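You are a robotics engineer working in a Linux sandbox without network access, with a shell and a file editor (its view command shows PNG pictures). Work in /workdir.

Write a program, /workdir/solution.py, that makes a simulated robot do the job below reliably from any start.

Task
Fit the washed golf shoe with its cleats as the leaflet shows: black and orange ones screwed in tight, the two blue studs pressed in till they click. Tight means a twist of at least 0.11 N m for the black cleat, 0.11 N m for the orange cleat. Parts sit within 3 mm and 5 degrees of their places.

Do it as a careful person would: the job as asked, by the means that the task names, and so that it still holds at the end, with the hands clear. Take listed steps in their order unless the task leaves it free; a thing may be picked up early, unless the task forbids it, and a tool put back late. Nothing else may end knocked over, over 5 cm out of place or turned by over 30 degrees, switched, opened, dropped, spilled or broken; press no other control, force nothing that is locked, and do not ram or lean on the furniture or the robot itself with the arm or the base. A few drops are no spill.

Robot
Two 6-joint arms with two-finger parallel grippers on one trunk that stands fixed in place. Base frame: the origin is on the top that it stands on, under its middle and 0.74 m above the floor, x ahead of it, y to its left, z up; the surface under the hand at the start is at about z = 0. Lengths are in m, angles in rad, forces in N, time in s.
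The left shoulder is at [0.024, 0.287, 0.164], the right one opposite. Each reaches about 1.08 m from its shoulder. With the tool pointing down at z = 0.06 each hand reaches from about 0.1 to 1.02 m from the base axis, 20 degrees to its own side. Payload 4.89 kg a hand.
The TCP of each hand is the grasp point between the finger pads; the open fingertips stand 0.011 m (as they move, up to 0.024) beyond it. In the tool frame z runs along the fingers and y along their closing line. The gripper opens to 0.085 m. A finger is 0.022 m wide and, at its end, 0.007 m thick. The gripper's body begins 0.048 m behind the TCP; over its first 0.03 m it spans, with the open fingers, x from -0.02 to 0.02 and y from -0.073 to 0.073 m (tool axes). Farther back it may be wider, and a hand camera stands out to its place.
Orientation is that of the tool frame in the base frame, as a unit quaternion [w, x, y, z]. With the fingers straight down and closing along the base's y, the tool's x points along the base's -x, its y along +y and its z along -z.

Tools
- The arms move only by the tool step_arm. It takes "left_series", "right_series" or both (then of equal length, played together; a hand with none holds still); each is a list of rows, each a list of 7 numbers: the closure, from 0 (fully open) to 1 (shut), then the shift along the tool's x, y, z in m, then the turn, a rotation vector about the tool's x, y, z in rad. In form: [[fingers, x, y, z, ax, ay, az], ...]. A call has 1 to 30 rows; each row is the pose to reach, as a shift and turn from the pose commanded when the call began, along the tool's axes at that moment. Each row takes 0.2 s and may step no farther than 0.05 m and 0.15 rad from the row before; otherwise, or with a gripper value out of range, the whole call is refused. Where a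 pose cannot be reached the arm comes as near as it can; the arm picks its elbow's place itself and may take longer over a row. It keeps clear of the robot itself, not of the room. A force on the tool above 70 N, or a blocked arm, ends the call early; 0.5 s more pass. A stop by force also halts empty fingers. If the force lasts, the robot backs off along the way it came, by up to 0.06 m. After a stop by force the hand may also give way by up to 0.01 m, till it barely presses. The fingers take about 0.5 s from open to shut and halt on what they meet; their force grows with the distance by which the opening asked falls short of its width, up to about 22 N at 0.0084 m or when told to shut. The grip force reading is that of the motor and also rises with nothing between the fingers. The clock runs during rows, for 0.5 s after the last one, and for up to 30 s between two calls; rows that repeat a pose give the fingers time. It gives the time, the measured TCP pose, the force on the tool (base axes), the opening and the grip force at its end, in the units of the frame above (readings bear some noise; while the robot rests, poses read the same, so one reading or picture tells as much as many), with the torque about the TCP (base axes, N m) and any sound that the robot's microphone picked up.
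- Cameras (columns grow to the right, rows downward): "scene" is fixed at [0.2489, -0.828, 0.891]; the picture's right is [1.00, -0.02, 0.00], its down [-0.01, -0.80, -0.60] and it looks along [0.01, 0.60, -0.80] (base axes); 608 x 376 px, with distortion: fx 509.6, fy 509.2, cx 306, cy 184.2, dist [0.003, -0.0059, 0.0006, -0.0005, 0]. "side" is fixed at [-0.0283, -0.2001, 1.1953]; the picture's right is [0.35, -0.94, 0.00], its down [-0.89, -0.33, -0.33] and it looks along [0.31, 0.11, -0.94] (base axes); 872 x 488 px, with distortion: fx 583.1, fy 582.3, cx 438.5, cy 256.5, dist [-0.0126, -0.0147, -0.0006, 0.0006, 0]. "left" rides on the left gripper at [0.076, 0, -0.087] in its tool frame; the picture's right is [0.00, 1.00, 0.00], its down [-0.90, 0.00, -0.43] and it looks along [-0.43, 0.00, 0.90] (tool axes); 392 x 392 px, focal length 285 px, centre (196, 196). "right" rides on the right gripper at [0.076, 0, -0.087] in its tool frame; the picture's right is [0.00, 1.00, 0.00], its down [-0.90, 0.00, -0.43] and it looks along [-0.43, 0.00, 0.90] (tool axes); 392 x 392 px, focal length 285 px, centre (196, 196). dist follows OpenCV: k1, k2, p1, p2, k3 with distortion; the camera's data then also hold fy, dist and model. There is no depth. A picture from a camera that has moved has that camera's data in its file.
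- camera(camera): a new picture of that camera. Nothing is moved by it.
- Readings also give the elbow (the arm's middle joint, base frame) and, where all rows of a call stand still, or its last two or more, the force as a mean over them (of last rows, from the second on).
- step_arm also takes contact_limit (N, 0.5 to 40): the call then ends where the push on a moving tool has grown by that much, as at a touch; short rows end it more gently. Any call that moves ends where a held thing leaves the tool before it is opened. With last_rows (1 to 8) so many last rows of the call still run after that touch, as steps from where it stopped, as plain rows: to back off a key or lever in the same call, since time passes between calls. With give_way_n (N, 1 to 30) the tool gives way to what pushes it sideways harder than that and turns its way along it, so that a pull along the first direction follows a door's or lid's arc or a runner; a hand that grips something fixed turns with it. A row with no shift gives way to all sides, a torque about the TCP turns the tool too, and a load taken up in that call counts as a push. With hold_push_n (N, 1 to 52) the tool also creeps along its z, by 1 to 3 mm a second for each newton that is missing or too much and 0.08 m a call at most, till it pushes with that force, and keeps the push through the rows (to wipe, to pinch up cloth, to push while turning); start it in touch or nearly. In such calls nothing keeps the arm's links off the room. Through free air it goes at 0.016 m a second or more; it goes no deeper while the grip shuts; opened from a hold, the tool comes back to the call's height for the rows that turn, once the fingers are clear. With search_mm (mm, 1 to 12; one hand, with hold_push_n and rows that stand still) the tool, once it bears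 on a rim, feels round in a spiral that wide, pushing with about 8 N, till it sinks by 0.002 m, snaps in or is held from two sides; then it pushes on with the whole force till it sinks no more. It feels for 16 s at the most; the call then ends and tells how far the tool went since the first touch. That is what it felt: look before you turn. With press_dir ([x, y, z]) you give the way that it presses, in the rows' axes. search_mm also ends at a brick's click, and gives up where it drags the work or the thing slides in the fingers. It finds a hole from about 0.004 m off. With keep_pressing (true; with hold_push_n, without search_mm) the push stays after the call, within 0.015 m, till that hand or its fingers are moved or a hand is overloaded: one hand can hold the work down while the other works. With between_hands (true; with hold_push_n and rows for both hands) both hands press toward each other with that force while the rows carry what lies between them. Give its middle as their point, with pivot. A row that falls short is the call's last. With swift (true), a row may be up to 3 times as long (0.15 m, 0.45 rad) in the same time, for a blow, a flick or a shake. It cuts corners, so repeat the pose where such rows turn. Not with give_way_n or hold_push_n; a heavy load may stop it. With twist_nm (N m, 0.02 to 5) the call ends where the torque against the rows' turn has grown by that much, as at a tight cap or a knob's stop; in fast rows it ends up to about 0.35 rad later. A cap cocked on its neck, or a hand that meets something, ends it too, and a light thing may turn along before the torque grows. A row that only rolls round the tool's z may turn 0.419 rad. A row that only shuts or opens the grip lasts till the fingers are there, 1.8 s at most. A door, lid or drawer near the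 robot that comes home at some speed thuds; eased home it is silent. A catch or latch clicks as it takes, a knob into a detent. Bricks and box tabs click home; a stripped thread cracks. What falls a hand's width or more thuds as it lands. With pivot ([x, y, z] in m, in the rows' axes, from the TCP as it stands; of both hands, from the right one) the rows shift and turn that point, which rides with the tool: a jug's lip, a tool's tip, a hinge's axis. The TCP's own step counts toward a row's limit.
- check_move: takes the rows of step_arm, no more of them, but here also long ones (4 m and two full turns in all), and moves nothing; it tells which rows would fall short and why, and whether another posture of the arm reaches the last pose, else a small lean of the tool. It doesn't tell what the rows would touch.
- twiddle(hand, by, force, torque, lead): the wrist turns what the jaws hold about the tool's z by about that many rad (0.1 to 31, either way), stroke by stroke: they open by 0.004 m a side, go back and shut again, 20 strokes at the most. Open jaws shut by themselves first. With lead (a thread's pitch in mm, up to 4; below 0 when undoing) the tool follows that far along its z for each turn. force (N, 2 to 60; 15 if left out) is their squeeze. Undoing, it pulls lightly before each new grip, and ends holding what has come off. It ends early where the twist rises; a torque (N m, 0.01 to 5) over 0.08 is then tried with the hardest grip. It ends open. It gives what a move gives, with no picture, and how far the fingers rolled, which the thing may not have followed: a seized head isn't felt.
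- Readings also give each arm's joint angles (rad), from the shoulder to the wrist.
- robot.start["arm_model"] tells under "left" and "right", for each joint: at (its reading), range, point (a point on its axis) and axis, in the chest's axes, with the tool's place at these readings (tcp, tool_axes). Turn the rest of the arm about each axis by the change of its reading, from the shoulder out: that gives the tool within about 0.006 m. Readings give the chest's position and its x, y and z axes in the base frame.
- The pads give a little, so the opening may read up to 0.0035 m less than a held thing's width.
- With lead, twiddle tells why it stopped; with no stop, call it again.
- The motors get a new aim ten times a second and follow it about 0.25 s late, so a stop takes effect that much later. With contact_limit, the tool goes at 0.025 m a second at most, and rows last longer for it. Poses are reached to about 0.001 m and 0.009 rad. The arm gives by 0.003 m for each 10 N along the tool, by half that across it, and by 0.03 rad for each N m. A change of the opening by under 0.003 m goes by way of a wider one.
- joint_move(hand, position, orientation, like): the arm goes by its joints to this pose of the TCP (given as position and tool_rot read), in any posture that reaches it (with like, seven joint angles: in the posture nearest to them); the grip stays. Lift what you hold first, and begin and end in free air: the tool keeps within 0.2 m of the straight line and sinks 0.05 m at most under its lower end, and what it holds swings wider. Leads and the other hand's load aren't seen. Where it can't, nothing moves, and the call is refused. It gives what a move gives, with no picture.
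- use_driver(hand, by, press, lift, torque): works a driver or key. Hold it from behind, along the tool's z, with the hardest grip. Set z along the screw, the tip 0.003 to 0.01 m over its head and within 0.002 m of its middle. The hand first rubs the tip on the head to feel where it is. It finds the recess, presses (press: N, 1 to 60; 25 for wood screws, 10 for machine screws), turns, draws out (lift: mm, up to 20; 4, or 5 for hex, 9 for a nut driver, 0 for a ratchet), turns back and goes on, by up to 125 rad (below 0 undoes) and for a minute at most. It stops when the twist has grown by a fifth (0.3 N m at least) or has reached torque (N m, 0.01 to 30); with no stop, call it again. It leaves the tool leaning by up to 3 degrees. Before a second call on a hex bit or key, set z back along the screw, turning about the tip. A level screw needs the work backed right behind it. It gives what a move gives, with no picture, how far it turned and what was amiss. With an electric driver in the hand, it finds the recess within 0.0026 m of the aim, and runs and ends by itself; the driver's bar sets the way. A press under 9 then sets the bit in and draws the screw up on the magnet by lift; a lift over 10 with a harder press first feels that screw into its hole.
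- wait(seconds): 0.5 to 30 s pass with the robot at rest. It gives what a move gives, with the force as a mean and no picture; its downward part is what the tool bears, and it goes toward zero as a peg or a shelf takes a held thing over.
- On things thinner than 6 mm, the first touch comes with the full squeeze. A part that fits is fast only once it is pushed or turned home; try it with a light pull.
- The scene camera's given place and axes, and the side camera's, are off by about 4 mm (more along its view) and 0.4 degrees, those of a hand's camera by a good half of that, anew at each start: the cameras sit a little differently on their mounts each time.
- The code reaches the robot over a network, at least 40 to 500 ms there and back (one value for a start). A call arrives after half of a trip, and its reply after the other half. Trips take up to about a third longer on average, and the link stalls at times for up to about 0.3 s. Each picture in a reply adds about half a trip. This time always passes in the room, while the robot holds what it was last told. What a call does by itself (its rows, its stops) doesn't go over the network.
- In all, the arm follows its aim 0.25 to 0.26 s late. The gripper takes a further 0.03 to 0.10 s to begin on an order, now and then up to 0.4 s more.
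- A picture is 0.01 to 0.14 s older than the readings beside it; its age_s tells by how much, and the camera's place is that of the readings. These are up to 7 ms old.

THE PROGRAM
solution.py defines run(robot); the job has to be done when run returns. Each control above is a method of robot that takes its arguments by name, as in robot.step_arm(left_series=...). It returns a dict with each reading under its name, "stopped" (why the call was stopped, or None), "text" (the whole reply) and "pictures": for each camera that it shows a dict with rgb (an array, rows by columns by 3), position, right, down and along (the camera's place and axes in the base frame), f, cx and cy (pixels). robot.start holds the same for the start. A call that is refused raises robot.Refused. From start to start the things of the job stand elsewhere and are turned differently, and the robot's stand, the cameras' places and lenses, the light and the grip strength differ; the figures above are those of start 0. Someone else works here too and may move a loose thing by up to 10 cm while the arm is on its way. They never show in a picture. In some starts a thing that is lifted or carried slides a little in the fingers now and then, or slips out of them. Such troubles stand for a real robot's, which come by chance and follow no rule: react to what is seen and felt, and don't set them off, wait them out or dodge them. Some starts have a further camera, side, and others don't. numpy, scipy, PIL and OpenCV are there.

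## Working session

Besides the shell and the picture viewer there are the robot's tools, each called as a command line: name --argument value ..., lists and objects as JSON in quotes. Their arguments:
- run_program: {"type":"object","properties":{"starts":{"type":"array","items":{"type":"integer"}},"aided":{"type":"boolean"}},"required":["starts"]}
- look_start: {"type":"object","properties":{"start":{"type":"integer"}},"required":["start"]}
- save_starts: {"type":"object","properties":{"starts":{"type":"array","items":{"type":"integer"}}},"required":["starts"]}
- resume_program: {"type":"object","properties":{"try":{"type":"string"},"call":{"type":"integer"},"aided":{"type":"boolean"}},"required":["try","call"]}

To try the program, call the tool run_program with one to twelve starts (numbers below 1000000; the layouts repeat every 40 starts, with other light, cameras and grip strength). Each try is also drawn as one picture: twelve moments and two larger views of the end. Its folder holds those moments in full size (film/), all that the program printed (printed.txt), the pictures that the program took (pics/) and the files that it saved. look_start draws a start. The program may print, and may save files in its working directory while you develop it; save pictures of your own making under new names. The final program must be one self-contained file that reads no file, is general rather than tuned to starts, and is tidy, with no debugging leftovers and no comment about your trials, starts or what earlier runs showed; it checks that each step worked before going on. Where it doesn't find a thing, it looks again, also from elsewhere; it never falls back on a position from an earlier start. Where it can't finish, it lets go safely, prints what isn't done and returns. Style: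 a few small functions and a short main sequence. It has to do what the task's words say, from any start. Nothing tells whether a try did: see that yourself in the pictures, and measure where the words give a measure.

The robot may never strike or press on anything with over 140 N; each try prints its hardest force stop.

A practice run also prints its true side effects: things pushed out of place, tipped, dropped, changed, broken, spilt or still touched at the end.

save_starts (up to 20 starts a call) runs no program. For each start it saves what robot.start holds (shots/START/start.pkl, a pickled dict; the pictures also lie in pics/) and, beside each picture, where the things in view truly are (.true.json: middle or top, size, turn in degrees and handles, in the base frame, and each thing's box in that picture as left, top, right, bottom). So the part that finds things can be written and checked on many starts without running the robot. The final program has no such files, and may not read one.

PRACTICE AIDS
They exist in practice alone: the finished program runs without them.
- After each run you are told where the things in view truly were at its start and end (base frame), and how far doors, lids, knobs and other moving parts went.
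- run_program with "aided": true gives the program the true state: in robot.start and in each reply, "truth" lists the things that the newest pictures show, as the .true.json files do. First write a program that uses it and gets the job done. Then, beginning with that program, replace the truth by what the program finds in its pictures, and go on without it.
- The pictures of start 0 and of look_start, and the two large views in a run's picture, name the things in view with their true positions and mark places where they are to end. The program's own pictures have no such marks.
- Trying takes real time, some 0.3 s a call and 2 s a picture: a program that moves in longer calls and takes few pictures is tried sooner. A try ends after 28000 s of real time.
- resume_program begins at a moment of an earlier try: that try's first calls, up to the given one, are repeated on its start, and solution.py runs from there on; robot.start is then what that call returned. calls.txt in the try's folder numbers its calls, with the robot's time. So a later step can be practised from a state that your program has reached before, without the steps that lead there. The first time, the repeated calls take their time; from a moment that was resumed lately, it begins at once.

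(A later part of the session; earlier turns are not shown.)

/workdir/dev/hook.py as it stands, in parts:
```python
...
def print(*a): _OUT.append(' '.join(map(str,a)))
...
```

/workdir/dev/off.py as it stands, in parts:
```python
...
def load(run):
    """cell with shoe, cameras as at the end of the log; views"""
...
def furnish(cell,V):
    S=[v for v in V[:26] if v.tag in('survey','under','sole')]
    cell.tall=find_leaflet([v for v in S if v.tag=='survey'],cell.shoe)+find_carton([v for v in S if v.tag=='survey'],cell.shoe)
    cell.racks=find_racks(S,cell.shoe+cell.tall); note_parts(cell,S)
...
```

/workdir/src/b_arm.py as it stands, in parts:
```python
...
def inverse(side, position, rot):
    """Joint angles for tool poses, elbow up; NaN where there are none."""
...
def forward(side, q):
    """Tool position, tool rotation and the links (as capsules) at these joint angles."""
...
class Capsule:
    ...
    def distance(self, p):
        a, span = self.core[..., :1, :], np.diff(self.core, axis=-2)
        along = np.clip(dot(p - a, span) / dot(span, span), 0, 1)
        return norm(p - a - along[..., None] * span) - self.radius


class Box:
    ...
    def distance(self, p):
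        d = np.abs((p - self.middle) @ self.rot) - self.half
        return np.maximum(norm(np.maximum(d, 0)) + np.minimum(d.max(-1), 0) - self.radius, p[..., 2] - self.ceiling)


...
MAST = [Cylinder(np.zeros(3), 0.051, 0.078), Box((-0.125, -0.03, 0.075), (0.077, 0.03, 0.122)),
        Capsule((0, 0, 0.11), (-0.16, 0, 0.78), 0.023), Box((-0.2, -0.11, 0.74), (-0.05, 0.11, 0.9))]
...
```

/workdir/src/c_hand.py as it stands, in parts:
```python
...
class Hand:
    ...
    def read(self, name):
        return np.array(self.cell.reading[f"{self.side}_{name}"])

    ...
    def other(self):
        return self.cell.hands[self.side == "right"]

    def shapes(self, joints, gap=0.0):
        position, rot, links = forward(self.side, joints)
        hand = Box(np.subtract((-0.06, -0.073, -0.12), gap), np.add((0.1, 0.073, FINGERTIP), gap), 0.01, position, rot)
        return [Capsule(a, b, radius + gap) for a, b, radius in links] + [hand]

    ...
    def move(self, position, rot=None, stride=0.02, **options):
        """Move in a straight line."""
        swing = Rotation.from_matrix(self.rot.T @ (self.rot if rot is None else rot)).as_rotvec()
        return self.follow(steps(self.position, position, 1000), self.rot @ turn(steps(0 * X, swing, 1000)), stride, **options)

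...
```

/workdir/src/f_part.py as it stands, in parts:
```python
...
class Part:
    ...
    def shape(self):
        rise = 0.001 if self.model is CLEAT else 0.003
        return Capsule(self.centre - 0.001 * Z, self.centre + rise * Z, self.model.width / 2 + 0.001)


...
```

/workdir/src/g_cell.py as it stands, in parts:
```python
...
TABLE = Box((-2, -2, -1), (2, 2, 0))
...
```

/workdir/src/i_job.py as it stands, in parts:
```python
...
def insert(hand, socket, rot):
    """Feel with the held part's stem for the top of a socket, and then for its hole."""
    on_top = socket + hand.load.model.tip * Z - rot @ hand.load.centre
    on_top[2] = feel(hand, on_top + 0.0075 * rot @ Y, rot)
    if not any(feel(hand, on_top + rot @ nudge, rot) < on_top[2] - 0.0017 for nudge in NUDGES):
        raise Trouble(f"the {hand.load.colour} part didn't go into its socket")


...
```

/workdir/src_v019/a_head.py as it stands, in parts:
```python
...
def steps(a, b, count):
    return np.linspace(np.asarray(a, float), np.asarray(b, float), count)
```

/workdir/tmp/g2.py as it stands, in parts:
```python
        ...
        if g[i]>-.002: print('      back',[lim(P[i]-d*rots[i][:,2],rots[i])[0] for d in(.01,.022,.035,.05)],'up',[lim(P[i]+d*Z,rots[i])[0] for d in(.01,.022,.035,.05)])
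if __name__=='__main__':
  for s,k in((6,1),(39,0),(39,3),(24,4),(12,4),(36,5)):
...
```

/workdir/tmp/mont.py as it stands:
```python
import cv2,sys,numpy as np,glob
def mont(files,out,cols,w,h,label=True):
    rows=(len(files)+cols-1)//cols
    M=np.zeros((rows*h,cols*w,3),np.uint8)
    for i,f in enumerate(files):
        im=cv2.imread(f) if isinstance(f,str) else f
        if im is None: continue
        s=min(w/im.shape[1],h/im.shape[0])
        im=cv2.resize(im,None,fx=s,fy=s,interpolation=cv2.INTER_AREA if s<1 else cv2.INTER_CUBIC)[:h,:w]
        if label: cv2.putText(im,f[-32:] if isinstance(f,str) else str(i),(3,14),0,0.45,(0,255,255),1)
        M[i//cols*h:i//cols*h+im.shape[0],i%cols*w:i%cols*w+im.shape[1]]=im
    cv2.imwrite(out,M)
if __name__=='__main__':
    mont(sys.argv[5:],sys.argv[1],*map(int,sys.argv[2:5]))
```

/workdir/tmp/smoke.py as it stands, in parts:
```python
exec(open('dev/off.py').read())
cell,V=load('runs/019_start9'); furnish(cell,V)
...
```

View /workdir/runs/020_start119/film.png

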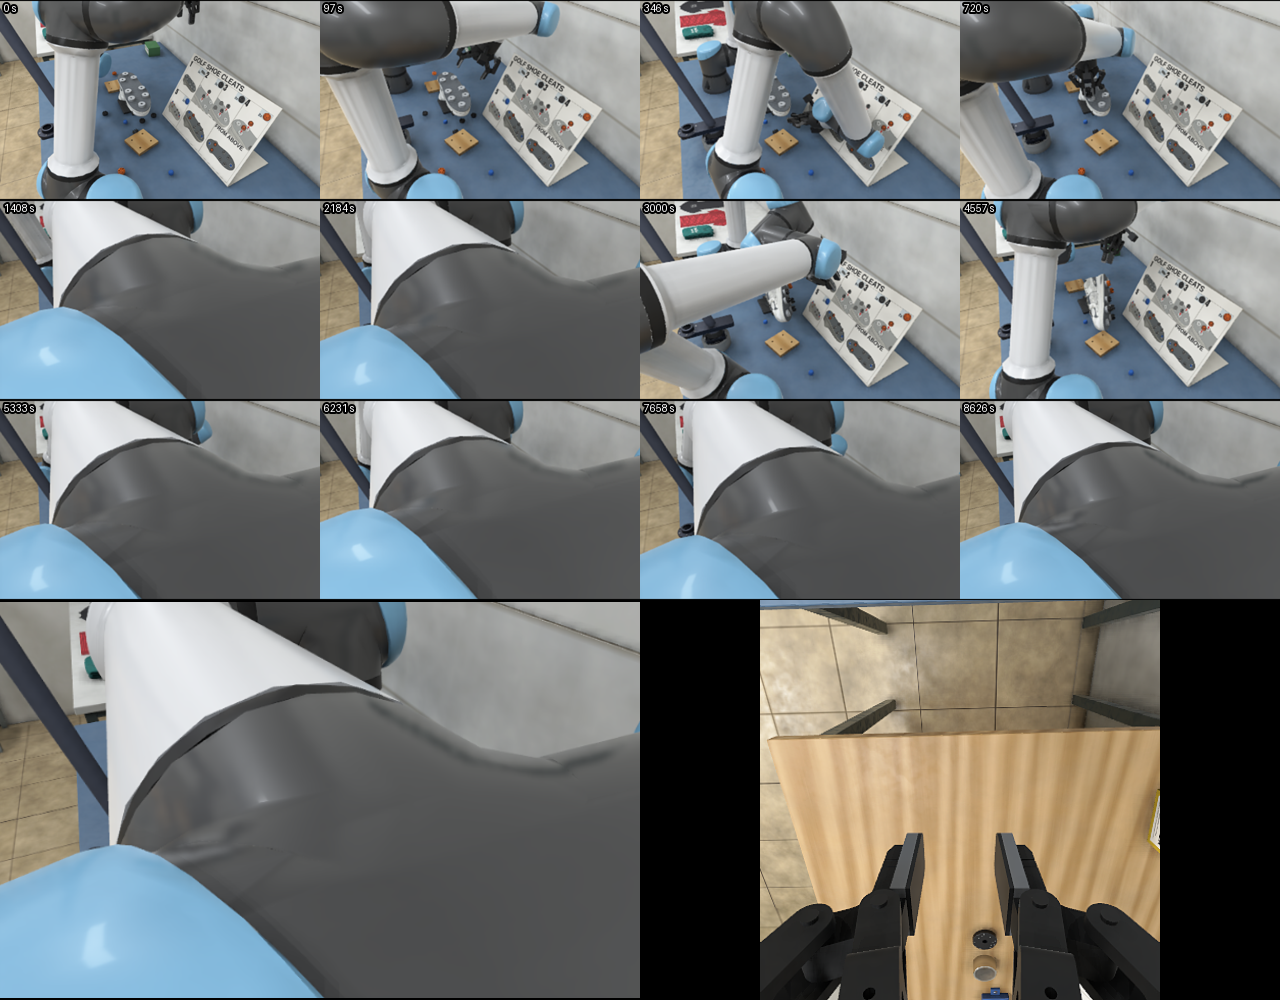

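```bash
cd /workdir; sed -n '380,400p' runs/020_start119/calls.txt | cut -c1-330; echo; head -12 runs/020_start41/calls.txt | cut -c1-300; ls runs/020_start119/film runs/020_start41/film; grep -c . runs/020_start119/out.txt; grep -n "leant\|pop\|hardest" runs/020_start*/out.txt | grep -v "start41\|start119" | cut -c1-200; grep -n "leant\|pop" runs/020_start119/out.txt | head -20 | cut -c1-200
```

```text
380 1389.3 s step_arm
381 1390.7 s step_arm
382 1392.0 s step_arm
383 1393.4 s step_arm
384 1394.8 s step_arm
385 1396.2 s step_arm
386 1397.6 s step_arm
387 1399.2 s step_arm
388 1400.6 s step_arm
389 1402.0 s step_arm
390 1403.4 s step_arm
391 1404.8 s step_arm
392 1406.4 s step_arm
393 1407.8 s step_arm
394 1409.1 s step_arm
395 1410.5 s step_arm
396 1411.9 s step_arm
397 1414.5 s step_arm
398 1438.9 s twiddle
399 1442.1 s step_arm
400 1444.5 s step_arm

1 4.7 s step_arm
2 8.3 s step_arm
3 10.4 s step_arm
4 10.6 s camera
5 13.8 s step_arm
6 13.9 s camera
7 17.1 s step_arm
8 17.2 s camera
9 20.6 s step_arm
10 20.8 s camera
11 24.5 s step_arm
12 27.8 s step_arm
runs/020_start119/film:
00_0s.png
01_97s.png
02_346s.png
03_720s.png
04_1408s.png
05_2184s.png
06_3000s.png
07_4557s.png
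08_5333s.png
09_6231s.png
10_7658s.png
11_8626s.png

runs/020_start41/film:
00_0s.png
01_14s.png
02_21s.png
03_34s.png
04_41s.png
05_62s.png
06_67s.png
07_81s.png
08_119s.png
09_135s.png
10_145s.png
11_153s.png
1673
runs/020_start45/out.txt:24:   [89|297.7] step the right forearm leant on something, up to 5 N
runs/020_start64/out.txt:83:   [249|950.0] step the left forearm leant on something, up to 70 N hardest press of base, trunk or arm so far: 70 N stops so far: 1 stopped in row 15 (left hand): the arm 
runs/020_start64/out.txt:85:   [250|953.0] step the left forearm leant on something, up to 5 N hardest press of base, trunk or arm so far: 70 N stops so far: 1
runs/020_start64/out.txt:87:   [251|960.0] step hardest press of base, trunk or arm so far: 70 N stops so far: 1
runs/020_start64/out.txt:88:   [252|964.6] step hardest press of base, trunk or arm so far: 70 N stops so far: 1
runs/020_start64/out.txt:89:   [253|969.0] step hardest press of base, trunk or arm so far: 70 N stops so far: 1
runs/020_start64/out.txt:90:   [255|973.4] step hardest press of base, trunk or arm so far: 70 N stops so far: 1
runs/020_start64/out.txt:91:   [256|977.0] step hardest press of base, trunk or arm so far: 70 N stops so far: 1
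runs/020_start64/out.txt:93:   [258|985.6] step hardest press of base, trunk or arm so far: 70 N stops so far: 1
runs/020_start64/out.txt:96:   [260|989.6] step hardest press of base, trunk or arm so far: 70 N stops so far: 1
runs/020_start64/out.txt:97:   [261|991.0] step hardest press of base, trunk or arm so far: 70 N stops so far: 1
runs/020_start64/out.txt:98:   [262|992.4] step hardest press of base, trunk or arm so far: 70 N stops so far: 1
runs/020_start64/out.txt:99:   [263|993.8] step hardest press of base, trunk or arm so far: 70 N stops so far: 1
runs/020_start64/out.txt:100:   [264|995.1] step hardest press of base, trunk or arm so far: 70 N stops so far: 1
runs/020_start64/out.txt:102:   [265|997.1] step hardest press of base, trunk or arm so far: 70 N stops so far: 1
runs/020_start64/out.txt:104:   [267|1000.6] step hardest press of base, trunk or arm so far: 70 N stops so far: 1
runs/020_start64/out.txt:105:   [268|1005.7] step hardest press of base, trunk or arm so far: 70 N stops so far: 1
runs/020_start64/out.txt:108:   [270|1007.3] step hardest press of base, trunk or arm so far: 70 N stops so far: 1
runs/020_start64/out.txt:109:   [271|1010.4] step hardest press of base, trunk or arm so far: 70 N stops so far: 1
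runs/020_start64/out.txt:110:   [272|1011.8] step hardest press of base, trunk or arm so far: 70 N stops so far: 1
runs/020_start64/out.txt:111:   [273|1013.2] step hardest press of base, trunk or arm so far: 70 N stops so far: 1
runs/020_start64/out.txt:112:   [274|1014.8] step hardest press of base, trunk or arm so far: 70 N stops so far: 1
runs/020_start64/out.txt:113:   [275|1016.2] step hardest press of base, trunk or arm so far: 70 N stops so far: 1
runs/020_start64/out.txt:114:   [276|1017.5] step hardest press of base, trunk or arm so far: 70 N stops so far: 1 stopped in row 4 (left hand): the force on the tool changed by as much as was asked; 
runs/020_start64/out.txt:116:   [277|1018.9] step hardest press of base, trunk or arm so far: 70 N stops so far: 1
runs/020_start64/out.txt:117:   [278|1020.5] step hardest press of base, trunk or arm so far: 70 N stops so far: 1
runs/020_start64/out.txt:118:   [279|1021.9] step hardest press of base, trunk or arm so far: 70 N stops so far: 1
runs/020_start64/out.txt:119:   [280|1023.3] step hardest press of base, trunk or arm so far: 70 N stops so far: 1
runs/020_start64/out.txt:120:   [281|1024.6] step hardest press of base, trunk or arm so far: 70 N stops so far: 1
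runs/020_start64/out.txt:121:   [282|1026.4] step hardest press of base, trunk or arm so far: 70 N stops so far: 1 stopped in row 6 (left hand): the force on the tool changed by as much as was asked; 
runs/020_start64/out.txt:123:   [283|1092.0] twid hardest press of base, trunk or arm so far: 70 N stops so far: 1 fingers rolled: 17.994 strokes: 8 stopped: the twist at the wrist rose to the torque 
runs/020_start64/out.txt:125:   [284|1095.6] step hardest press of base, trunk or arm so far: 70 N stops so far: 1
runs/020_start64/out.txt:126:   [285|1098.5] step hardest press of base, trunk or arm so far: 70 N stops so far: 1
runs/020_start64/out.txt:127:   [287|1103.6] step hardest press of base, trunk or arm so far: 70 N stops so far: 1
runs/020_start64/out.txt:130:   [289|1109.6] step hardest press of base, trunk or arm so far: 70 N stops so far: 1
runs/020_start64/out.txt:131:   [291|1118.0] step hardest press of base, trunk or arm so far: 70 N stops so far: 1
runs/020_start64/out.txt:132:   [292|1121.8] step hardest press of base, trunk or arm so far: 70 N stops so far: 1
runs/020_start64/out.txt:134:   [294|1131.7] step hardest press of base, trunk or arm so far: 70 N stops so far: 1
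runs/020_start64/out.txt:135:   [295|1138.7] step hardest press of base, trunk or arm so far: 70 N stops so far: 1
runs/020_start64/out.txt:136:   [296|1142.2] step hardest press of base, trunk or arm so far: 70 N stops so far: 1
runs/020_start64/out.txt:139:   [298|1146.3] step hardest press of base, trunk or arm so far: 70 N stops so far: 1
runs/020_start64/out.txt:140:   [299|1147.7] step hardest press of base, trunk or arm so far: 70 N stops so far: 1
runs/020_start64/out.txt:142:   [300|1149.3] step hardest press of base, trunk or arm so far: 70 N stops so far: 1
runs/020_start64/out.txt:144:   [302|1152.8] step hardest press of base, trunk or arm so far: 70 N stops so far: 1
runs/020_start64/out.txt:145:   [303|1161.2] step hardest press of base, trunk or arm so far: 70 N stops so far: 1
runs/020_start64/out.txt:146:   [304|1164.7] step hardest press of base, trunk or arm so far: 70 N stops so far: 1
runs/020_start64/out.txt:148:   [305|1167.9] step hardest press of base, trunk or arm so far: 70 N stops so far: 1
runs/020_start64/out.txt:149:   [306|1169.8] step hardest press of base, trunk or arm so far: 70 N stops so far: 1 stopped in row 7 (left hand): the force on the tool changed by as much as was asked; 
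runs/020_start64/out.txt:151:   [307|1172.0] step hardest press of base, trunk or arm so far: 70 N stops so far: 1
runs/020_start64/out.txt:152:   [308|1175.2] step hardest press of base, trunk or arm so far: 70 N stops so far: 1
runs/020_start64/out.txt:153:   [309|1177.5] step hardest press of base, trunk or arm so far: 70 N stops so far: 1
runs/020_start64/out.txt:154:   [311|1182.9] step hardest press of base, trunk or arm so far: 70 N stops so far: 1
runs/020_start64/out.txt:156:   [313|1192.2] step hardest press of base, trunk or arm so far: 70 N stops so far: 1
runs/020_start64/out.txt:157:   [314|1202.4] step hardest press of base, trunk or arm so far: 70 N stops so far: 1
runs/020_start64/out.txt:158:   [315|1207.2] step hardest press of base, trunk or arm so far: 70 N stops so far: 1
runs/020_start64/out.txt:161:   [317|1211.4] step hardest press of base, trunk or arm so far: 70 N stops so far: 1
runs/020_start64/out.txt:162:   [318|1212.8] step hardest press of base, trunk or arm so far: 70 N stops so far: 1
runs/020_start64/out.txt:164:   [319|1214.4] step hardest press of base, trunk or arm so far: 70 N stops so far: 1
runs/020_start64/out.txt:166:   [321|1217.9] step hardest press of base, trunk or arm so far: 70 N stops so far: 1
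runs/020_start64/out.txt:167:   [322|1220.9] step hardest press of base, trunk or arm so far: 70 N stops so far: 1
runs/020_start64/out.txt:170:   [324|1222.4] step hardest press of base, trunk or arm so far: 70 N stops so far: 1
runs/020_start64/out.txt:171:   [325|1225.6] step hardest press of base, trunk or arm so far: 70 N stops so far: 1
runs/020_start64/out.txt:172:   [326|1227.0] step hardest press of base, trunk or arm so far: 70 N stops so far: 1
runs/020_start64/out.txt:173:   [327|1228.3] step hardest press of base, trunk or arm so far: 70 N stops so far: 1
runs/020_start64/out.txt:174:   [328|1229.8] step hardest press of base, trunk or arm so far: 70 N stops so far: 1 stopped in row 4 (right hand): the force on the tool changed by as much as was asked;
runs/020_start64/out.txt:176:   [329|1231.2] step hardest press of base, trunk or arm so far: 70 N stops so far: 1
runs/020_start64/out.txt:177:   [330|1232.7] step hardest press of base, trunk or arm so far: 70 N stops so far: 1
runs/020_start64/out.txt:178:   [331|1234.1] step hardest press of base, trunk or arm so far: 70 N stops so far: 1
runs/020_start64/out.txt:179:   [332|1235.5] step hardest press of base, trunk or arm so far: 70 N stops so far: 1
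runs/020_start64/out.txt:180:   [333|1236.9] step hardest press of base, trunk or arm so far: 70 N stops so far: 1
runs/020_start64/out.txt:181:   [334|1238.6] step hardest press of base, trunk or arm so far: 70 N stops so far: 1 stopped in row 6 (right hand): the force on the tool changed by as much as was asked;
runs/020_start64/out.txt:183:   [335|1297.1] twid hardest press of base, trunk or arm so far: 70 N stops so far: 1 fingers rolled: 18.675 strokes: 7
runs/020_start64/out.txt:185:   [336|1315.9] twid hardest press of base, trunk or arm so far: 70 N stops so far: 1 fingers rolled: 0.017 strokes: 2 stopped: the twist at the wrist rose to the torque a
runs/020_start64/out.txt:187:   [337|1319.4] step hardest press of base, trunk or arm so far: 70 N stops so far: 1
runs/020_start64/out.txt:188:   [338|1322.0] step hardest press of base, trunk or arm so far: 70 N stops so far: 1
runs/020_start64/out.txt:189:   [340|1327.1] step hardest press of base, trunk or arm so far: 70 N stops so far: 1
runs/020_start64/out.txt:192:   [342|1335.4] step hardest press of base, trunk or arm so far: 70 N stops so far: 1
runs/020_start64/out.txt:193:   [344|1339.6] step hardest press of base, trunk or arm so far: 70 N stops so far: 1
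runs/020_start64/out.txt:194:   [345|1343.3] step hardest press of base, trunk or arm so far: 70 N stops so far: 1
runs/020_start64/out.txt:196:   [347|1348.4] step hardest press of base, trunk or arm so far: 70 N stops so far: 1
runs/020_start64/out.txt:197:   [348|1354.2] step hardest press of base, trunk or arm so far: 70 N stops so far: 1
runs/020_start64/out.txt:200:   [350|1358.2] step hardest press of base, trunk or arm so far: 70 N stops so far: 1
runs/020_start64/out.txt:202:   [351|1360.0] step hardest press of base, trunk or arm so far: 70 N stops so far: 1
runs/020_start64/out.txt:204:   [353|1363.3] step hardest press of base, trunk or arm so far: 70 N stops so far: 1
runs/020_start64/out.txt:205:   [354|1368.0] step hardest press of base, trunk or arm so far: 70 N stops so far: 1
runs/020_start64/out.txt:206:   [355|1371.2] step hardest press of base, trunk or arm so far: 70 N stops so far: 1
runs/020_start64/out.txt:208:   [356|1374.2] step hardest press of base, trunk or arm so far: 70 N stops so far: 1
runs/020_start64/out.txt:209:   [357|1376.6] step hardest press of base, trunk or arm so far: 70 N stops so far: 1 stopped in row 9 (right hand): the force on the tool changed by as much as was asked;
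runs/020_start64/out.txt:211:   [358|1378.8] step hardest press of base, trunk or arm so far: 70 N stops so far: 1
runs/020_start64/out.txt:212:   [359|1382.0] step hardest press of base, trunk or arm so far: 70 N stops so far: 1
runs/020_start64/out.txt:213:   [360|1385.6] step hardest press of base, trunk or arm so far: 70 N stops so far: 1
runs/020_start64/out.txt:214:   [362|1388.9] step hardest press of base, trunk or arm so far: 70 N stops so far: 1
runs/020_start64/out.txt:215:   [363|1391.9] step hardest press of base, trunk or arm so far: 70 N stops so far: 1
runs/020_start64/out.txt:217:   [365|1398.3] step hardest press of base, trunk or arm so far: 70 N stops so far: 1
runs/020_start64/out.txt:220:   [367|1402.3] step hardest press of base, trunk or arm so far: 70 N stops so far: 1
runs/020_start64/out.txt:221:   [368|1403.7] step hardest press of base, trunk or arm so far: 70 N stops so far: 1
runs/020_start64/out.txt:222:   [369|1405.1] step hardest press of base, trunk or arm so far: 70 N stops so far: 1
runs/020_start64/out.txt:223:   [370|1406.5] step hardest press of base, trunk or arm so far: 70 N stops so far: 1
runs/020_start64/out.txt:224:   [371|1407.9] step hardest press of base, trunk or arm so far: 70 N stops so far: 1
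runs/020_start64/out.txt:226:   [372|1409.8] step hardest press of base, trunk or arm so far: 70 N stops so far: 1
runs/020_start64/out.txt:228:   [374|1413.3] step hardest press of base, trunk or arm so far: 70 N stops so far: 1
runs/020_start64/out.txt:229:   [375|1418.1] step hardest press of base, trunk or arm so far: 70 N stops so far: 1
runs/020_start64/out.txt:231:   [376|1421.1] step hardest press of base, trunk or arm so far: 70 N stops so far: 1
runs/020_start64/out.txt:232:   [377|1423.5] step hardest press of base, trunk or arm so far: 70 N stops so far: 1 stopped in row 9 (right hand): the force on the tool changed by as much as was asked;
runs/020_start64/out.txt:234:   [378|1425.7] step hardest press of base, trunk or arm so far: 70 N stops so far: 1
runs/020_start64/out.txt:235:   [379|1429.0] step hardest press of base, trunk or arm so far: 70 N stops so far: 1
runs/020_start64/out.txt:236:   [380|1433.7] step hardest press of base, trunk or arm so far: 70 N stops so far: 1
runs/020_start64/out.txt:237:   [382|1437.9] step hardest press of base, trunk or arm so far: 70 N stops so far: 1
runs/020_start64/out.txt:238:   [383|1441.4] step hardest press of base, trunk or arm so far: 70 N stops so far: 1
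runs/020_start64/out.txt:240:   [385|1449.5] step hardest press of base, trunk or arm so far: 70 N stops so far: 1
runs/020_start64/out.txt:243:   [387|1453.6] step hardest press of base, trunk or arm so far: 70 N stops so far: 1
runs/020_start64/out.txt:244:   [388|1455.0] step hardest press of base, trunk or arm so far: 70 N stops so far: 1
runs/020_start64/out.txt:245:   [389|1456.4] step hardest press of base, trunk or arm so far: 70 N stops so far: 1
runs/020_start64/out.txt:246:   [390|1457.8] step hardest press of base, trunk or arm so far: 70 N stops so far: 1
runs/020_start64/out.txt:247:   [391|1459.1] step hardest press of base, trunk or arm so far: 70 N stops so far: 1
runs/020_start64/out.txt:249:   [392|1460.7] step hardest press of base, trunk or arm so far: 70 N stops so far: 1
runs/020_start64/out.txt:251:   [394|1464.0] step hardest press of base, trunk or arm so far: 70 N stops so far: 1
runs/020_start64/out.txt:252:   [395|1467.5] step hardest press of base, trunk or arm so far: 70 N stops so far: 1
runs/020_start64/out.txt:255:   [397|1469.1] step hardest press of base, trunk or arm so far: 70 N stops so far: 1
runs/020_start64/out.txt:256:   [398|1472.3] step hardest press of base, trunk or arm so far: 70 N stops so far: 1
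runs/020_start64/out.txt:257:   [399|1473.7] step hardest press of base, trunk or arm so far: 70 N stops so far: 1
runs/020_start64/out.txt:258:   [400|1475.0] step hardest press of base, trunk or arm so far: 70 N stops so far: 1
runs/020_start64/out.txt:259:   [401|1476.4] step hardest press of base, trunk or arm so far: 70 N stops so far: 1
runs/020_start64/out.txt:260:   [402|1477.8] step hardest press of base, trunk or arm so far: 70 N stops so far: 1
runs/020_start64/out.txt:261:   [403|1479.4] step hardest press of base, trunk or arm so far: 70 N stops so far: 1 stopped in row 5 (right hand): the force on the tool changed by as much as was asked;
runs/020_start64/out.txt:263:   [404|1480.8] step hardest press of base, trunk or arm so far: 70 N stops so far: 1
runs/020_start64/out.txt:264:   [405|1482.3] step hardest press of base, trunk or arm so far: 70 N stops so far: 1
runs/020_start64/out.txt:265:   [406|1483.7] step hardest press of base, trunk or arm so far: 70 N stops so far: 1
runs/020_start64/out.txt:266:   [407|1485.1] step hardest press of base, trunk or arm so far: 70 N stops so far: 1
runs/020_start64/out.txt:267:   [408|1486.4] step hardest press of base, trunk or arm so far: 70 N stops so far: 1
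runs/020_start64/out.txt:268:   [409|1487.8] step hardest press of base, trunk or arm so far: 70 N stops so far: 1
runs/020_start64/out.txt:269:   [410|1489.8] step heard: snap hardest press of base, trunk or arm so far: 70 N stops so far: 1 stopped in row 7 (right hand): the force on the tool changed by as much a
runs/020_start64/out.txt:271:   [411|1491.5] step hardest press of base, trunk or arm so far: 70 N stops so far: 1 stopped in row 6 (right hand): the force on the tool changed by as much as was asked;
runs/020_start64/out.txt:273:   [412|1493.7] step hardest press of base, trunk or arm so far: 70 N stops so far: 1
runs/020_start64/out.txt:274:   [413|1497.3] step hardest press of base, trunk or arm so far: 70 N stops so far: 1
runs/020_start64/out.txt:275:   [414|1502.2] step hardest press of base, trunk or arm so far: 70 N stops so far: 1
runs/020_start64/out.txt:276:   [415|1506.0] step hardest press of base, trunk or arm so far: 70 N stops so far: 1
runs/020_start64/out.txt:277:   [416|1511.2] step hardest press of base, trunk or arm so far: 70 N stops so far: 1
runs/020_start64/out.txt:278:   [418|1516.1] step hardest press of base, trunk or arm so far: 70 N stops so far: 1
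runs/020_start64/out.txt:281:   [420|1523.5] step hardest press of base, trunk or arm so far: 70 N stops so far: 1
runs/020_start64/out.txt:282:   [422|1528.6] step hardest press of base, trunk or arm so far: 70 N stops so far: 1
runs/020_start64/out.txt:284:   [424|1533.0] step hardest press of base, trunk or arm so far: 70 N stops so far: 1
runs/020_start64/out.txt:285:   [425|1535.5] step hardest press of base, trunk or arm so far: 70 N stops so far: 1
runs/020_start64/out.txt:288:   [427|1539.5] step hardest press of base, trunk or arm so far: 70 N stops so far: 1
runs/020_start64/out.txt:289:   [428|1540.9] step hardest press of base, trunk or arm so far: 70 N stops so far: 1
runs/020_start64/out.txt:291:   [429|1543.0] step hardest press of base, trunk or arm so far: 70 N stops so far: 1
runs/020_start64/out.txt:293:   [431|1546.3] step hardest press of base, trunk or arm so far: 70 N stops so far: 1
runs/020_start64/out.txt:294:   [432|1549.9] step hardest press of base, trunk or arm so far: 70 N stops so far: 1
runs/020_start64/out.txt:297:   [434|1551.4] step hardest press of base, trunk or arm so far: 70 N stops so far: 1
runs/020_start64/out.txt:298:   [435|1554.4] step hardest press of base, trunk or arm so far: 70 N stops so far: 1
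runs/020_start64/out.txt:299:   [436|1555.8] step hardest press of base, trunk or arm so far: 70 N stops so far: 1
runs/020_start64/out.txt:300:   [437|1557.2] step hardest press of base, trunk or arm so far: 70 N stops so far: 1
runs/020_start64/out.txt:301:   [438|1558.6] step hardest press of base, trunk or arm so far: 70 N stops so far: 1
runs/020_start64/out.txt:302:   [439|1559.9] step hardest press of base, trunk or arm so far: 70 N stops so far: 1
runs/020_start64/out.txt:303:   [440|1561.5] step hardest press of base, trunk or arm so far: 70 N stops so far: 1 stopped in row 5 (left hand): the force on the tool changed by as much as was asked; 
runs/020_start64/out.txt:305:   [441|1562.9] step hardest press of base, trunk or arm so far: 70 N stops so far: 1
runs/020_start64/out.txt:306:   [442|1564.4] step hardest press of base, trunk or arm so far: 70 N stops so far: 1
runs/020_start64/out.txt:307:   [443|1565.8] step hardest press of base, trunk or arm so far: 70 N stops so far: 1
runs/020_start64/out.txt:308:   [444|1567.2] step hardest press of base, trunk or arm so far: 70 N stops so far: 1
runs/020_start64/out.txt:309:   [445|1568.6] step hardest press of base, trunk or arm so far: 70 N stops so far: 1
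runs/020_start64/out.txt:310:   [446|1569.9] step hardest press of base, trunk or arm so far: 70 N stops so far: 1
runs/020_start64/out.txt:311:   [447|1572.2] step heard: snap hardest press of base, trunk or arm so far: 70 N stops so far: 1 stopped in row 8 (left hand): the force on the tool changed by as much as
runs/020_start64/out.txt:313:   [448|1573.6] step hardest press of base, trunk or arm so far: 70 N stops so far: 1 stopped in row 4 (left hand): the force on the tool changed by as much as was asked; 
runs/020_start64/out.txt:315:   [449|1575.8] step hardest press of base, trunk or arm so far: 70 N stops so far: 1
runs/020_start64/out.txt:316:   [450|1579.4] step hardest press of base, trunk or arm so far: 70 N stops so far: 1
runs/020_start64/out.txt:317:   [451|1583.5] step hardest press of base, trunk or arm so far: 70 N stops so far: 1
runs/020_start64/out.txt:318:   [453|1588.1] step hardest press of base, trunk or arm so far: 70 N stops so far: 1
runs/020_start64/out.txt:320:   [455|1594.4] step hardest press of base, trunk or arm so far: 70 N stops so far: 1
runs/020_start64/out.txt:321:   [456|1597.8] step hardest press of base, trunk or arm so far: 70 N stops so far: 1
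runs/020_start64/out.txt:323:   [458|1605.7] step hardest press of base, trunk or arm so far: 70 N stops so far: 1
runs/020_start64/out.txt:324:   [459|1609.7] step hardest press of base, trunk or arm so far: 70 N stops so far: 1
runs/020_start76/out.txt:41:   [136|572.5] step the right forearm leant on something, up to 5 N
31:   [112|381.7] step the right forearm leant on something, up to 4 N
134:   [392|1406.4] step heard: pop stopped in row 5 (left hand): the force on the tool changed by as much as was asked; the commanded pose now lies on the row's line, as far along as the tool got
```

```bash
cd /workdir; cat > tmp/t1.py <<'EOF'
import pickle,sys,numpy as np; sys.path.insert(0,'tmp')
from mont import mont
L=pickle.load(open('runs/020_start119/log.pkl','rb'))
for n in list(range(76,100))+[121,125,129]:
    l=L[n]; s=[t for t in l['now'] or [] if t['name']=='golf shoe']
    print(n,l['tag'][:12],l['side'],l['read']['clock'],[(t['centre'],t['yaw'],t['tilt']) for t in s],[ (t['centre'],t['tilt']) for t in l['now'] or [] if t['name']=='orange cleat'])
print(L[87]['now'])
mont([L[n]['rgb'][...,::-1].copy() for n in (77,78,87,88,89,90)],'tmp/m.png',3,392,392)
EOF
python tmp/t1.py
```

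```text
76  left 1190.3 [([0.258, 0.069, 0.105], -90.0, 0)] [([0.265, 0.458, 0.01], 0), ([0.233, 0.138, 0.217], 1)]
77 near orange  left 1293.0 [([0.258, 0.069, 0.105], -90.0, 0)] [([0.265, 0.458, 0.01], 0), ([0.233, 0.138, 0.162], 0)]
78 near orange  left 1298.2 [([0.258, 0.069, 0.105], -90.0, 0)] [([0.265, 0.458, 0.01], 0), ([0.233, 0.138, 0.162], 0)]
79 near orange  left 1304.9 [([0.258, 0.069, 0.105], -90.0, 0)] [([0.265, 0.458, 0.01], 0), ([0.233, 0.138, 0.162], 0)]
80 near orange  left 1311.3 [([0.258, 0.069, 0.105], -90.0, 0)] [([0.265, 0.458, 0.01], 0), ([0.233, 0.138, 0.162], 0)]
81 pick orange left 1321.7 [([0.258, 0.069, 0.105], -90.0, 0)] [([0.265, 0.458, 0.01], 0), ([0.233, 0.138, 0.162], 0)]
82 pick orange left 1333.0 [([0.258, 0.069, 0.105], -90.0, 0)] [([0.265, 0.457, 0.01], 1), ([0.233, 0.138, 0.162], 0)]
83 near orange  left 1355.6 [([0.258, 0.069, 0.105], -90.0, 0)] [([0.389, 0.28, 0.01], 0), ([0.233, 0.138, 0.162], 0)]
84 near orange  left 1359.6 [([0.258, 0.069, 0.105], -90.0, 0)] [([0.389, 0.28, 0.01], 0), ([0.233, 0.138, 0.162], 0)]
85 pick orange left 1367.9 [([0.258, 0.069, 0.105], -90.0, 0)] [([0.389, 0.28, 0.01], 0), ([0.233, 0.138, 0.162], 0)]
86 pick orange left 1377.9 [([0.258, 0.069, 0.105], -90.0, 0)] [([0.388, 0.28, 0.01], 1), ([0.233, 0.138, 0.162], 0)]
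87  left 1384.5 [([0.258, 0.069, 0.105], -90.0, 0)] [([0.285, 0.137, 0.218], 1), ([0.233, 0.138, 0.162], 0)]
88 near orange  left 1444.5 [([0.258, 0.074, 0.095], -88.0, 4)] [([0.281, 0.14, 0.159], 4), ([0.232, 0.139, 0.156], 4)]
89 near orange  left 1449.7 [([0.258, 0.074, 0.095], -88.0, 4)] [([0.281, 0.14, 0.159], 4), ([0.232, 0.139, 0.156], 4)]
90 near orange  left 1512.0 [([0.257, 0.075, 0.095], -90.0, 4)] [([0.281, 0.141, 0.157], 4), ([0.232, 0.141, 0.156], 4)]
91 near orange  left 1517.2 [([0.257, 0.075, 0.095], -90.0, 4)] [([0.281, 0.141, 0.157], 4), ([0.232, 0.141, 0.156], 4)]
92 near orange  left 1522.4 [([0.257, 0.075, 0.095], -90.0, 4)] [([0.281, 0.141, 0.157], 4), ([0.232, 0.141, 0.156], 4)]
93 near orange  left 1530.0 [([0.257, 0.075, 0.095], -90.0, 4)] [([0.281, 0.141, 0.157], 4), ([0.232, 0.141, 0.156], 4)]
94 pick orange left 1540.1 [([0.257, 0.075, 0.095], -90.0, 4)] [([0.281, 0.141, 0.157], 4), ([0.232, 0.141, 0.156], 4)]
95 pick orange left 1551.5 [([0.257, 0.075, 0.095], -90.0, 4)] [([0.281, 0.141, 0.157], 4), ([0.232, 0.141, 0.156], 4)]
96 round left 1563.4 [([0.269, 0.08, 0.095], -80.0, 4)] [([0.281, 0.149, 0.157], 4), ([0.233, 0.14, 0.156], 4)]
97 round left 1568.4 [([0.269, 0.08, 0.095], -80.0, 4)] [([0.281, 0.149, 0.157], 4), ([0.233, 0.14, 0.156], 4)]
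98 round left 1571.5 [([0.269, 0.08, 0.095], -80.0, 4)] [([0.281, 0.149, 0.157], 4), ([0.233, 0.14, 0.156], 4)]
99 survey right 1585.4 [] [([0.281, 0.149, 0.157], 4), ([0.233, 0.14, 0.156], 4)]
121 near orange  left 1699.0 [([0.269, 0.089, 0.095], -85.0, 3)] [([0.288, 0.157, 0.157], 3), ([0.24, 0.153, 0.156], 3)]
125  right 1746.2 [([0.268, 0.085, 0.126], -85.0, 17)] [([0.281, 0.137, 0.203], 17), ([0.232, 0.134, 0.196], 17)]
129 near orange  left 1851.2 [([0.268, 0.08, 0.094], -90.0, 44)] [([0.327, 0.147, 0.126], 44), ([0.29, 0.144, 0.158], 44)]
[{'name': 'black cleat', 'centre': [0.286, 0.048, 0.162], 'size': [0.024, 0.024, 0.019], 'yaw': 135.0, 'tilt': 0, 'foot_top_z': [0.152, 0.172]}, {'name': 'black cleat', 'centre': [0.23, 0.048, 0.162], 'size': [0.024, 0.024, 0.019], 'yaw': -71.0, 'tilt': 0, 'foot_top_z': [0.152, 0.172]}, {'name': 'black cleat', 'centre': [0.227, -0.002, 0.161], 'size': [0.024, 0.024, 0.019], 'yaw': -54.0, 'tilt': 0, 'foot_top_z': [0.152, 0.171]}, {'name': 'black cleat', 'centre': [0.283, -0.002, 0.161], 'size': [0.024, 0.024, 0.019], 'yaw': -99.0, 'tilt': 0, 'foot_top_z': [0.152, 0.171]}, {'name': 'orange cleat', 'centre': [0.285, 0.137, 0.218], 'size': [0.024, 0.024, 0.019], 'yaw': 112.0, 'tilt': 1, 'foot_top_z': [0.208, 0.228]}, {'name': 'orange cleat', 'centre': [0.233, 0.138, 0.162], 'size': [0.024, 0.024, 0.019], 'yaw': -96.0, 'tilt': 0, 'foot_top_z': [0.152, 0.172]}, {'name': 'blue push-in stud', 'centre': [0.203, 0.04, 0.009], 'size': [0.018, 0.018, 0.018], 'yaw': 145.0, 'tilt': 0, 'foot_top_z': [0.0, 0.018]}, {'name': 'blue push-in stud', 'centre': [0.269, -0.268, 0.009], 'size': [0.018, 0.018, 0.018], 'yaw': -175.0, 'tilt': 0, 'foot_top_z': [0.0, 0.018]}, {'name': 'golf shoe', 'centre': [0.258, 0.069, 0.105], 'size': [0.284, 0.1, 0.106],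 'yaw': -90.0, 'tilt': 0, 'foot_top_z': [0.052, 0.158]}, {'name': 'cleat rack', 'centre': [0.238, 0.335, 0.007], 'size': [0.094, 0.094, 0.014], 'yaw': -90.0, 'tilt': 0, 'foot_top_z': [0.0, 0.014]}, {'name': 'stud rack', 'centre': [0.227, -0.1, 0.007], 'size': [0.094, 0.094, 0.014], 'yaw': -70.0, 'tilt': 0, 'foot_top_z': [0.0, 0.014]}, {'name': 'leaflet', 'centre': [0.487, -0.169, 0.133], 'size': [0.42, 0.193, 0.265], 'yaw': -84.0, 'tilt': 0, 'foot_top_z': [0.0, 0.265]}]
```

```bash
cd /workdir; f(){ sed -E 's/ ?hardest press of base, trunk or arm so far: [0-9]+ N//; s/ ?stops so far: [0-9]+//' $1 | grep -v '^ *\[[0-9]*|[0-9.]*\] step *$' | grep -v "step stopped in row . (.* hand): the force on the tool changed" | cut -c1-200; }; f runs/020_start64/out.txt | grep -B14 -A5 "leant on something, up to 70"; echo ---; f runs/020_start45/out.txt | grep -B6 -A3 leant; echo ---; f runs/020_start76/out.txt | grep -B6 -A3 leant; echo; grep -c effort runs/020_start*/out.txt; grep -c "no free" runs/020_start*/out.txt
```

```text
  screwed [233.  -52.  184.8] 0.0349
  fit black [232.7 -51.8 162.1] tilt 1 score 0.63 52 2 TRUE d [-0.3  0.2  1.1] tilt 0
== orange [183.5  88.1 157.9] t=842.6
  fit orange [ 273.7 -102.4   10.6] tilt 2 score 0.64 54 2 TRUE d [-0.3  0.6  0.6] tilt 0
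  close_in left cost 4.8 at [ 281.7 -108.8   29.6] z [-50.6  39.6 -76.6] t=868.1
    shows 56 off 0.4 [-0.3 -0.7 -4.1] score 0.82
  settled [ 0.3 -0.  -0.3]
  gripped 23.7 load [-4.   0.  21.2] [ 0.6  0.  -0.8] 57 TRUE d [-0.3 -0.7  0. ] tilt 1
  close_in left cost 1.4 at [368.1 213.2  28.8] z [-49.1  41.2 -76.8] t=890.7
  put down [-0.7  0.3 -0.1] tilt 0
  fit orange [148.9  44.2  10.3] tilt 4 score 0.57 58 2 TRUE d [-0.1  0.2  0.3] tilt 0
   effort 3 4
  close_in left cost 7.6 at [145.3  27.6  24.7] z [ 20.5  90.4 -37.5] t=946.3
    shows 60 off 0.6 [ 0.4  0.3 -1.5] score 0.61
   [249|950.0] step the left forearm leant on something, up to 70 N stopped in row 15 (left hand): the arm was blocked (forearm on something outside); the commanded pose is now the measured one
  stopped [ 0.1 -6.7  4.3] f [ 0.3 -0.2  0.2]
   [250|953.0] step the left forearm leant on something, up to 5 N
Trying again: the fingers met something on their way to the orange part.
  fit orange [359.3 220.5  10.5] tilt 1 score 0.67 61 2 TRUE d [0.3 0.5 0.5] tilt 0
  close_in left cost 1.8 at [359.3 220.3  33. ] z [  -0.   -0. -100.] t=985.6
---
   [79|251.1] twid fingers rolled: 18.5 strokes: 7
  screwed [ 229.4 -102.   186.1] 0.0355
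   [80|269.8] twid fingers rolled: 0.209 strokes: 2 stopped: the twist at the wrist rose to the torque asked for
  screwed [ 229.3 -102.   186.3] 0.0355
  fit black [ 229.3 -102.4  162.7] tilt 1 score 0.66 27 2 TRUE d [-0.7 -0.4  0.7] tilt 0
== black [ 285.3 -102.1  157.5] t=282.1
   [89|297.7] step the right forearm leant on something, up to 5 N
  fit black [349.1  17.6  10.1] tilt 1 score 0.63 29 2 TRUE d [ 0.1 -0.4  0.1] tilt 0
  close_in right cost 4.7 at [356.6  19.5  30.5] z [-48.4 -12.5 -86.6] t=307.3
    shows 31 off 0.3 [-0.3 -0.1 -1.5] score 0.69
---
  screwed [ 235.9 -101.1  184.8] 0.0349
   [124|532.4] twid fingers rolled: 0.367 strokes: 2 stopped: the twist at the wrist rose to the torque asked for
  screwed [ 236.8 -101.2  185.6] 0.0349
  fit black [ 235.3 -101.7  162.7] tilt 1 score 0.66 33 2 TRUE d [-0.7  0.3  0.7] tilt 0
== black [ 177.1 -152.   157.1] t=543.9
  fit black [ 222.6 -142.3   10.2] tilt 0 score 0.70 35 2 TRUE d [-0.4 -0.3  0.2] tilt 0
   [136|572.5] step the right forearm leant on something, up to 5 N
  close_in right cost 5.9 at [ 237.2 -138.5   26.8] z [-81.9 -23.3 -52.5] t=572.5
    shows 37 off 0.1 [ 0.1 -0.  -0.1] score 0.70
  settled [-0.5 -0.1 -0.2]

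runs/020_start119/out.txt:1
runs/020_start2/out.txt:0
runs/020_start41/out.txt:0
runs/020_start45/out.txt:1
runs/020_start46/out.txt:17
runs/020_start51/out.txt:1
runs/020_start52/out.txt:0
runs/020_start64/out.txt:1
runs/020_start68/out.txt:0
runs/020_start75/out.txt:2
runs/020_start76/out.txt:11
runs/020_start9/out.txt:0
runs/020_start119/out.txt:0
runs/020_start2/out.txt:0
runs/020_start41/out.txt:42
runs/020_start45/out.txt:0
runs/020_start46/out.txt:0
runs/020_start51/out.txt:33
runs/020_start52/out.txt:0
runs/020_start64/out.txt:0
runs/020_start68/out.txt:0
runs/020_start75/out.txt:0
runs/020_start76/out.txt:0
runs/020_start9/out.txt:0
```

View /workdir/runs/020_start41/film.png

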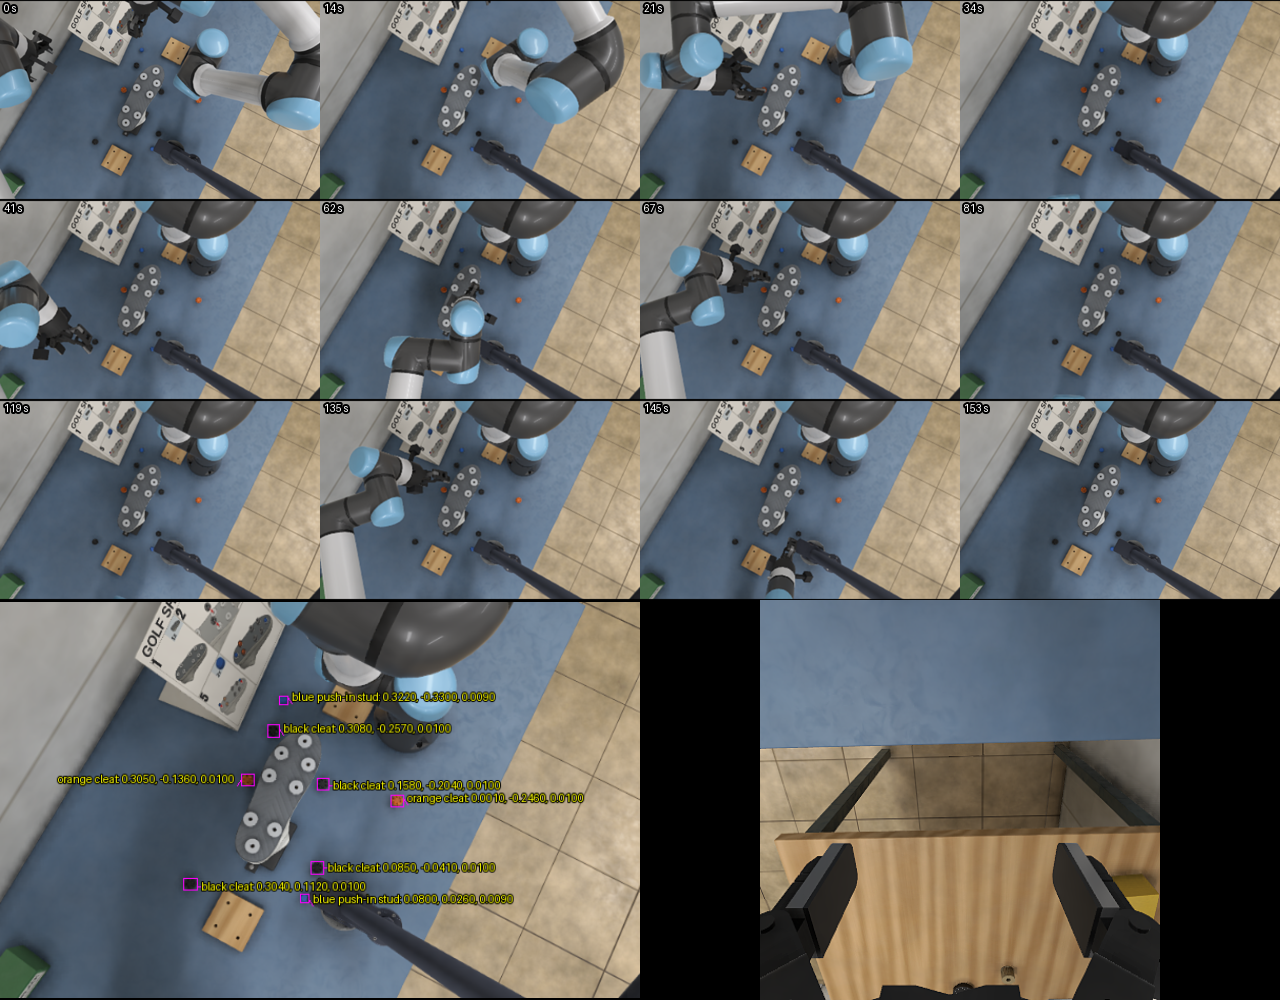

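```bash
cd /workdir; cat > tmp/c1.py <<'EOF'
exec(open('dev/off.py').read())
import io,contextlib
np.set_printoptions(precision=3)
LN=['base','shoulder','upper','elbow','forearm','w1','w2','w3']
def setup(run,n):
    with contextlib.redirect_stdout(io.StringIO()):
        cell,V=load(run); furnish(cell,V)
    cell.reading=V[n].read; h=V[n].hand
    fitted=[Part('black',np.array(t['centre'])) for t in V[n].now if 'cleat' in t['name'] and 'rack' not in t['name'] and .15<t['centre'][2]<.17]
    ob=[TABLE,cell.wall]+MAST+cell.shoe+cell.stand+cell.tall+[p.shape() for p in fitted]+h.other.shapes(h.other.joints)
    names=['table','wall','foot','bracket','pole','head','heel','mid','toe','col','plate','tabs']+['tall']*len(cell.tall)+['fitted']*len(fitted)+['other']*9
    return cell,V,h,ob,names
def rep(h,Q,ob,names,k=4):
    out=[]
    for i,q in enumerate(Q):
        p,r,links=forward(h.side,q)
        for (a,b,rad),ln in zip(links[1:],LN[1:]):
            P=steps(a,b,30)
            for o,n in zip(ob,names):
                d=o.distance(P)-rad; out.append((round(1000*float(d.min()),1),ln,n,i,int(d.argmin())))
    out.sort(); seen=set(); res=[]
    for o in out:
        if o[1:3] not in seen: seen.add(o[1:3]); res.append(o)
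    return res[:k]
if __name__=='__main__':
    cell,V,h,ob,names=setup('runs/020_start64',60)
    tgt=np.array([145.3,27.6,24.7])/1000
    print('64 standoff',h.joints,rep(h,[h.joints],ob,names))
    for d in ((0.1,-6.7,4.3),(0,0,0)):
        q=inverse(h.side,tgt+np.array(d)/1000,h.rot); print('64',q,rep(h,[q],ob,names))
    cell,V,h,ob,names=setup('runs/020_start76',37)
    print('76',V[36].read['clock'],V[37].read['clock'],h.joints,rep(h,[h.joints],ob,names))
    for run,n in (('runs/020_start76',37),('runs/020_start45',30),('runs/020_start119',33),('runs/020_start119',34)):
        cell,V,h,ob,names=setup(run,n); g=h.joints; cell.reading=V[n-1].read; s=h.joints
        print(run,n,V[n-1].read['clock'],V[n].read['clock'],s,g)
        print('   straight',rep(h,steps(s,g,20),ob,names),'\n   end',rep(h,[g],ob,names))
EOF
python tmp/c1.py; sed -n '108,116p' runs/020_start119/calls.txt | tr '\n' ';'; sed -n '85,92p' runs/020_start45/calls.txt | tr '\n' ';'; sed -n '130,138p' runs/020_start76/calls.txt | tr '\n' ';'
```

```text
108 359.7 s step_arm;109 361.9 s step_arm;110 365.1 s step_arm;111 376.9 s step_arm;112 381.7 s step_arm;113 381.8 s camera;114 386.6 s step_arm;115 389.8 s step_arm;116 389.9 s camera;85 282.3 s camera;86 289.0 s step_arm;87 289.2 s camera;88 293.8 s step_arm;89 297.7 s step_arm;90 297.8 s camera;91 303.5 s step_arm;92 307.3 s step_arm;130 550.4 s step_arm;131 550.4 s camera;132 554.2 s step_arm;133 557.6 s step_arm;134 557.7 s camera;135 568.1 s step_arm;136 572.5 s step_arm;137 572.5 s camera;138 576.6 s step_arm;bash:  4875 Killed                     python tmp/c1.py
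```

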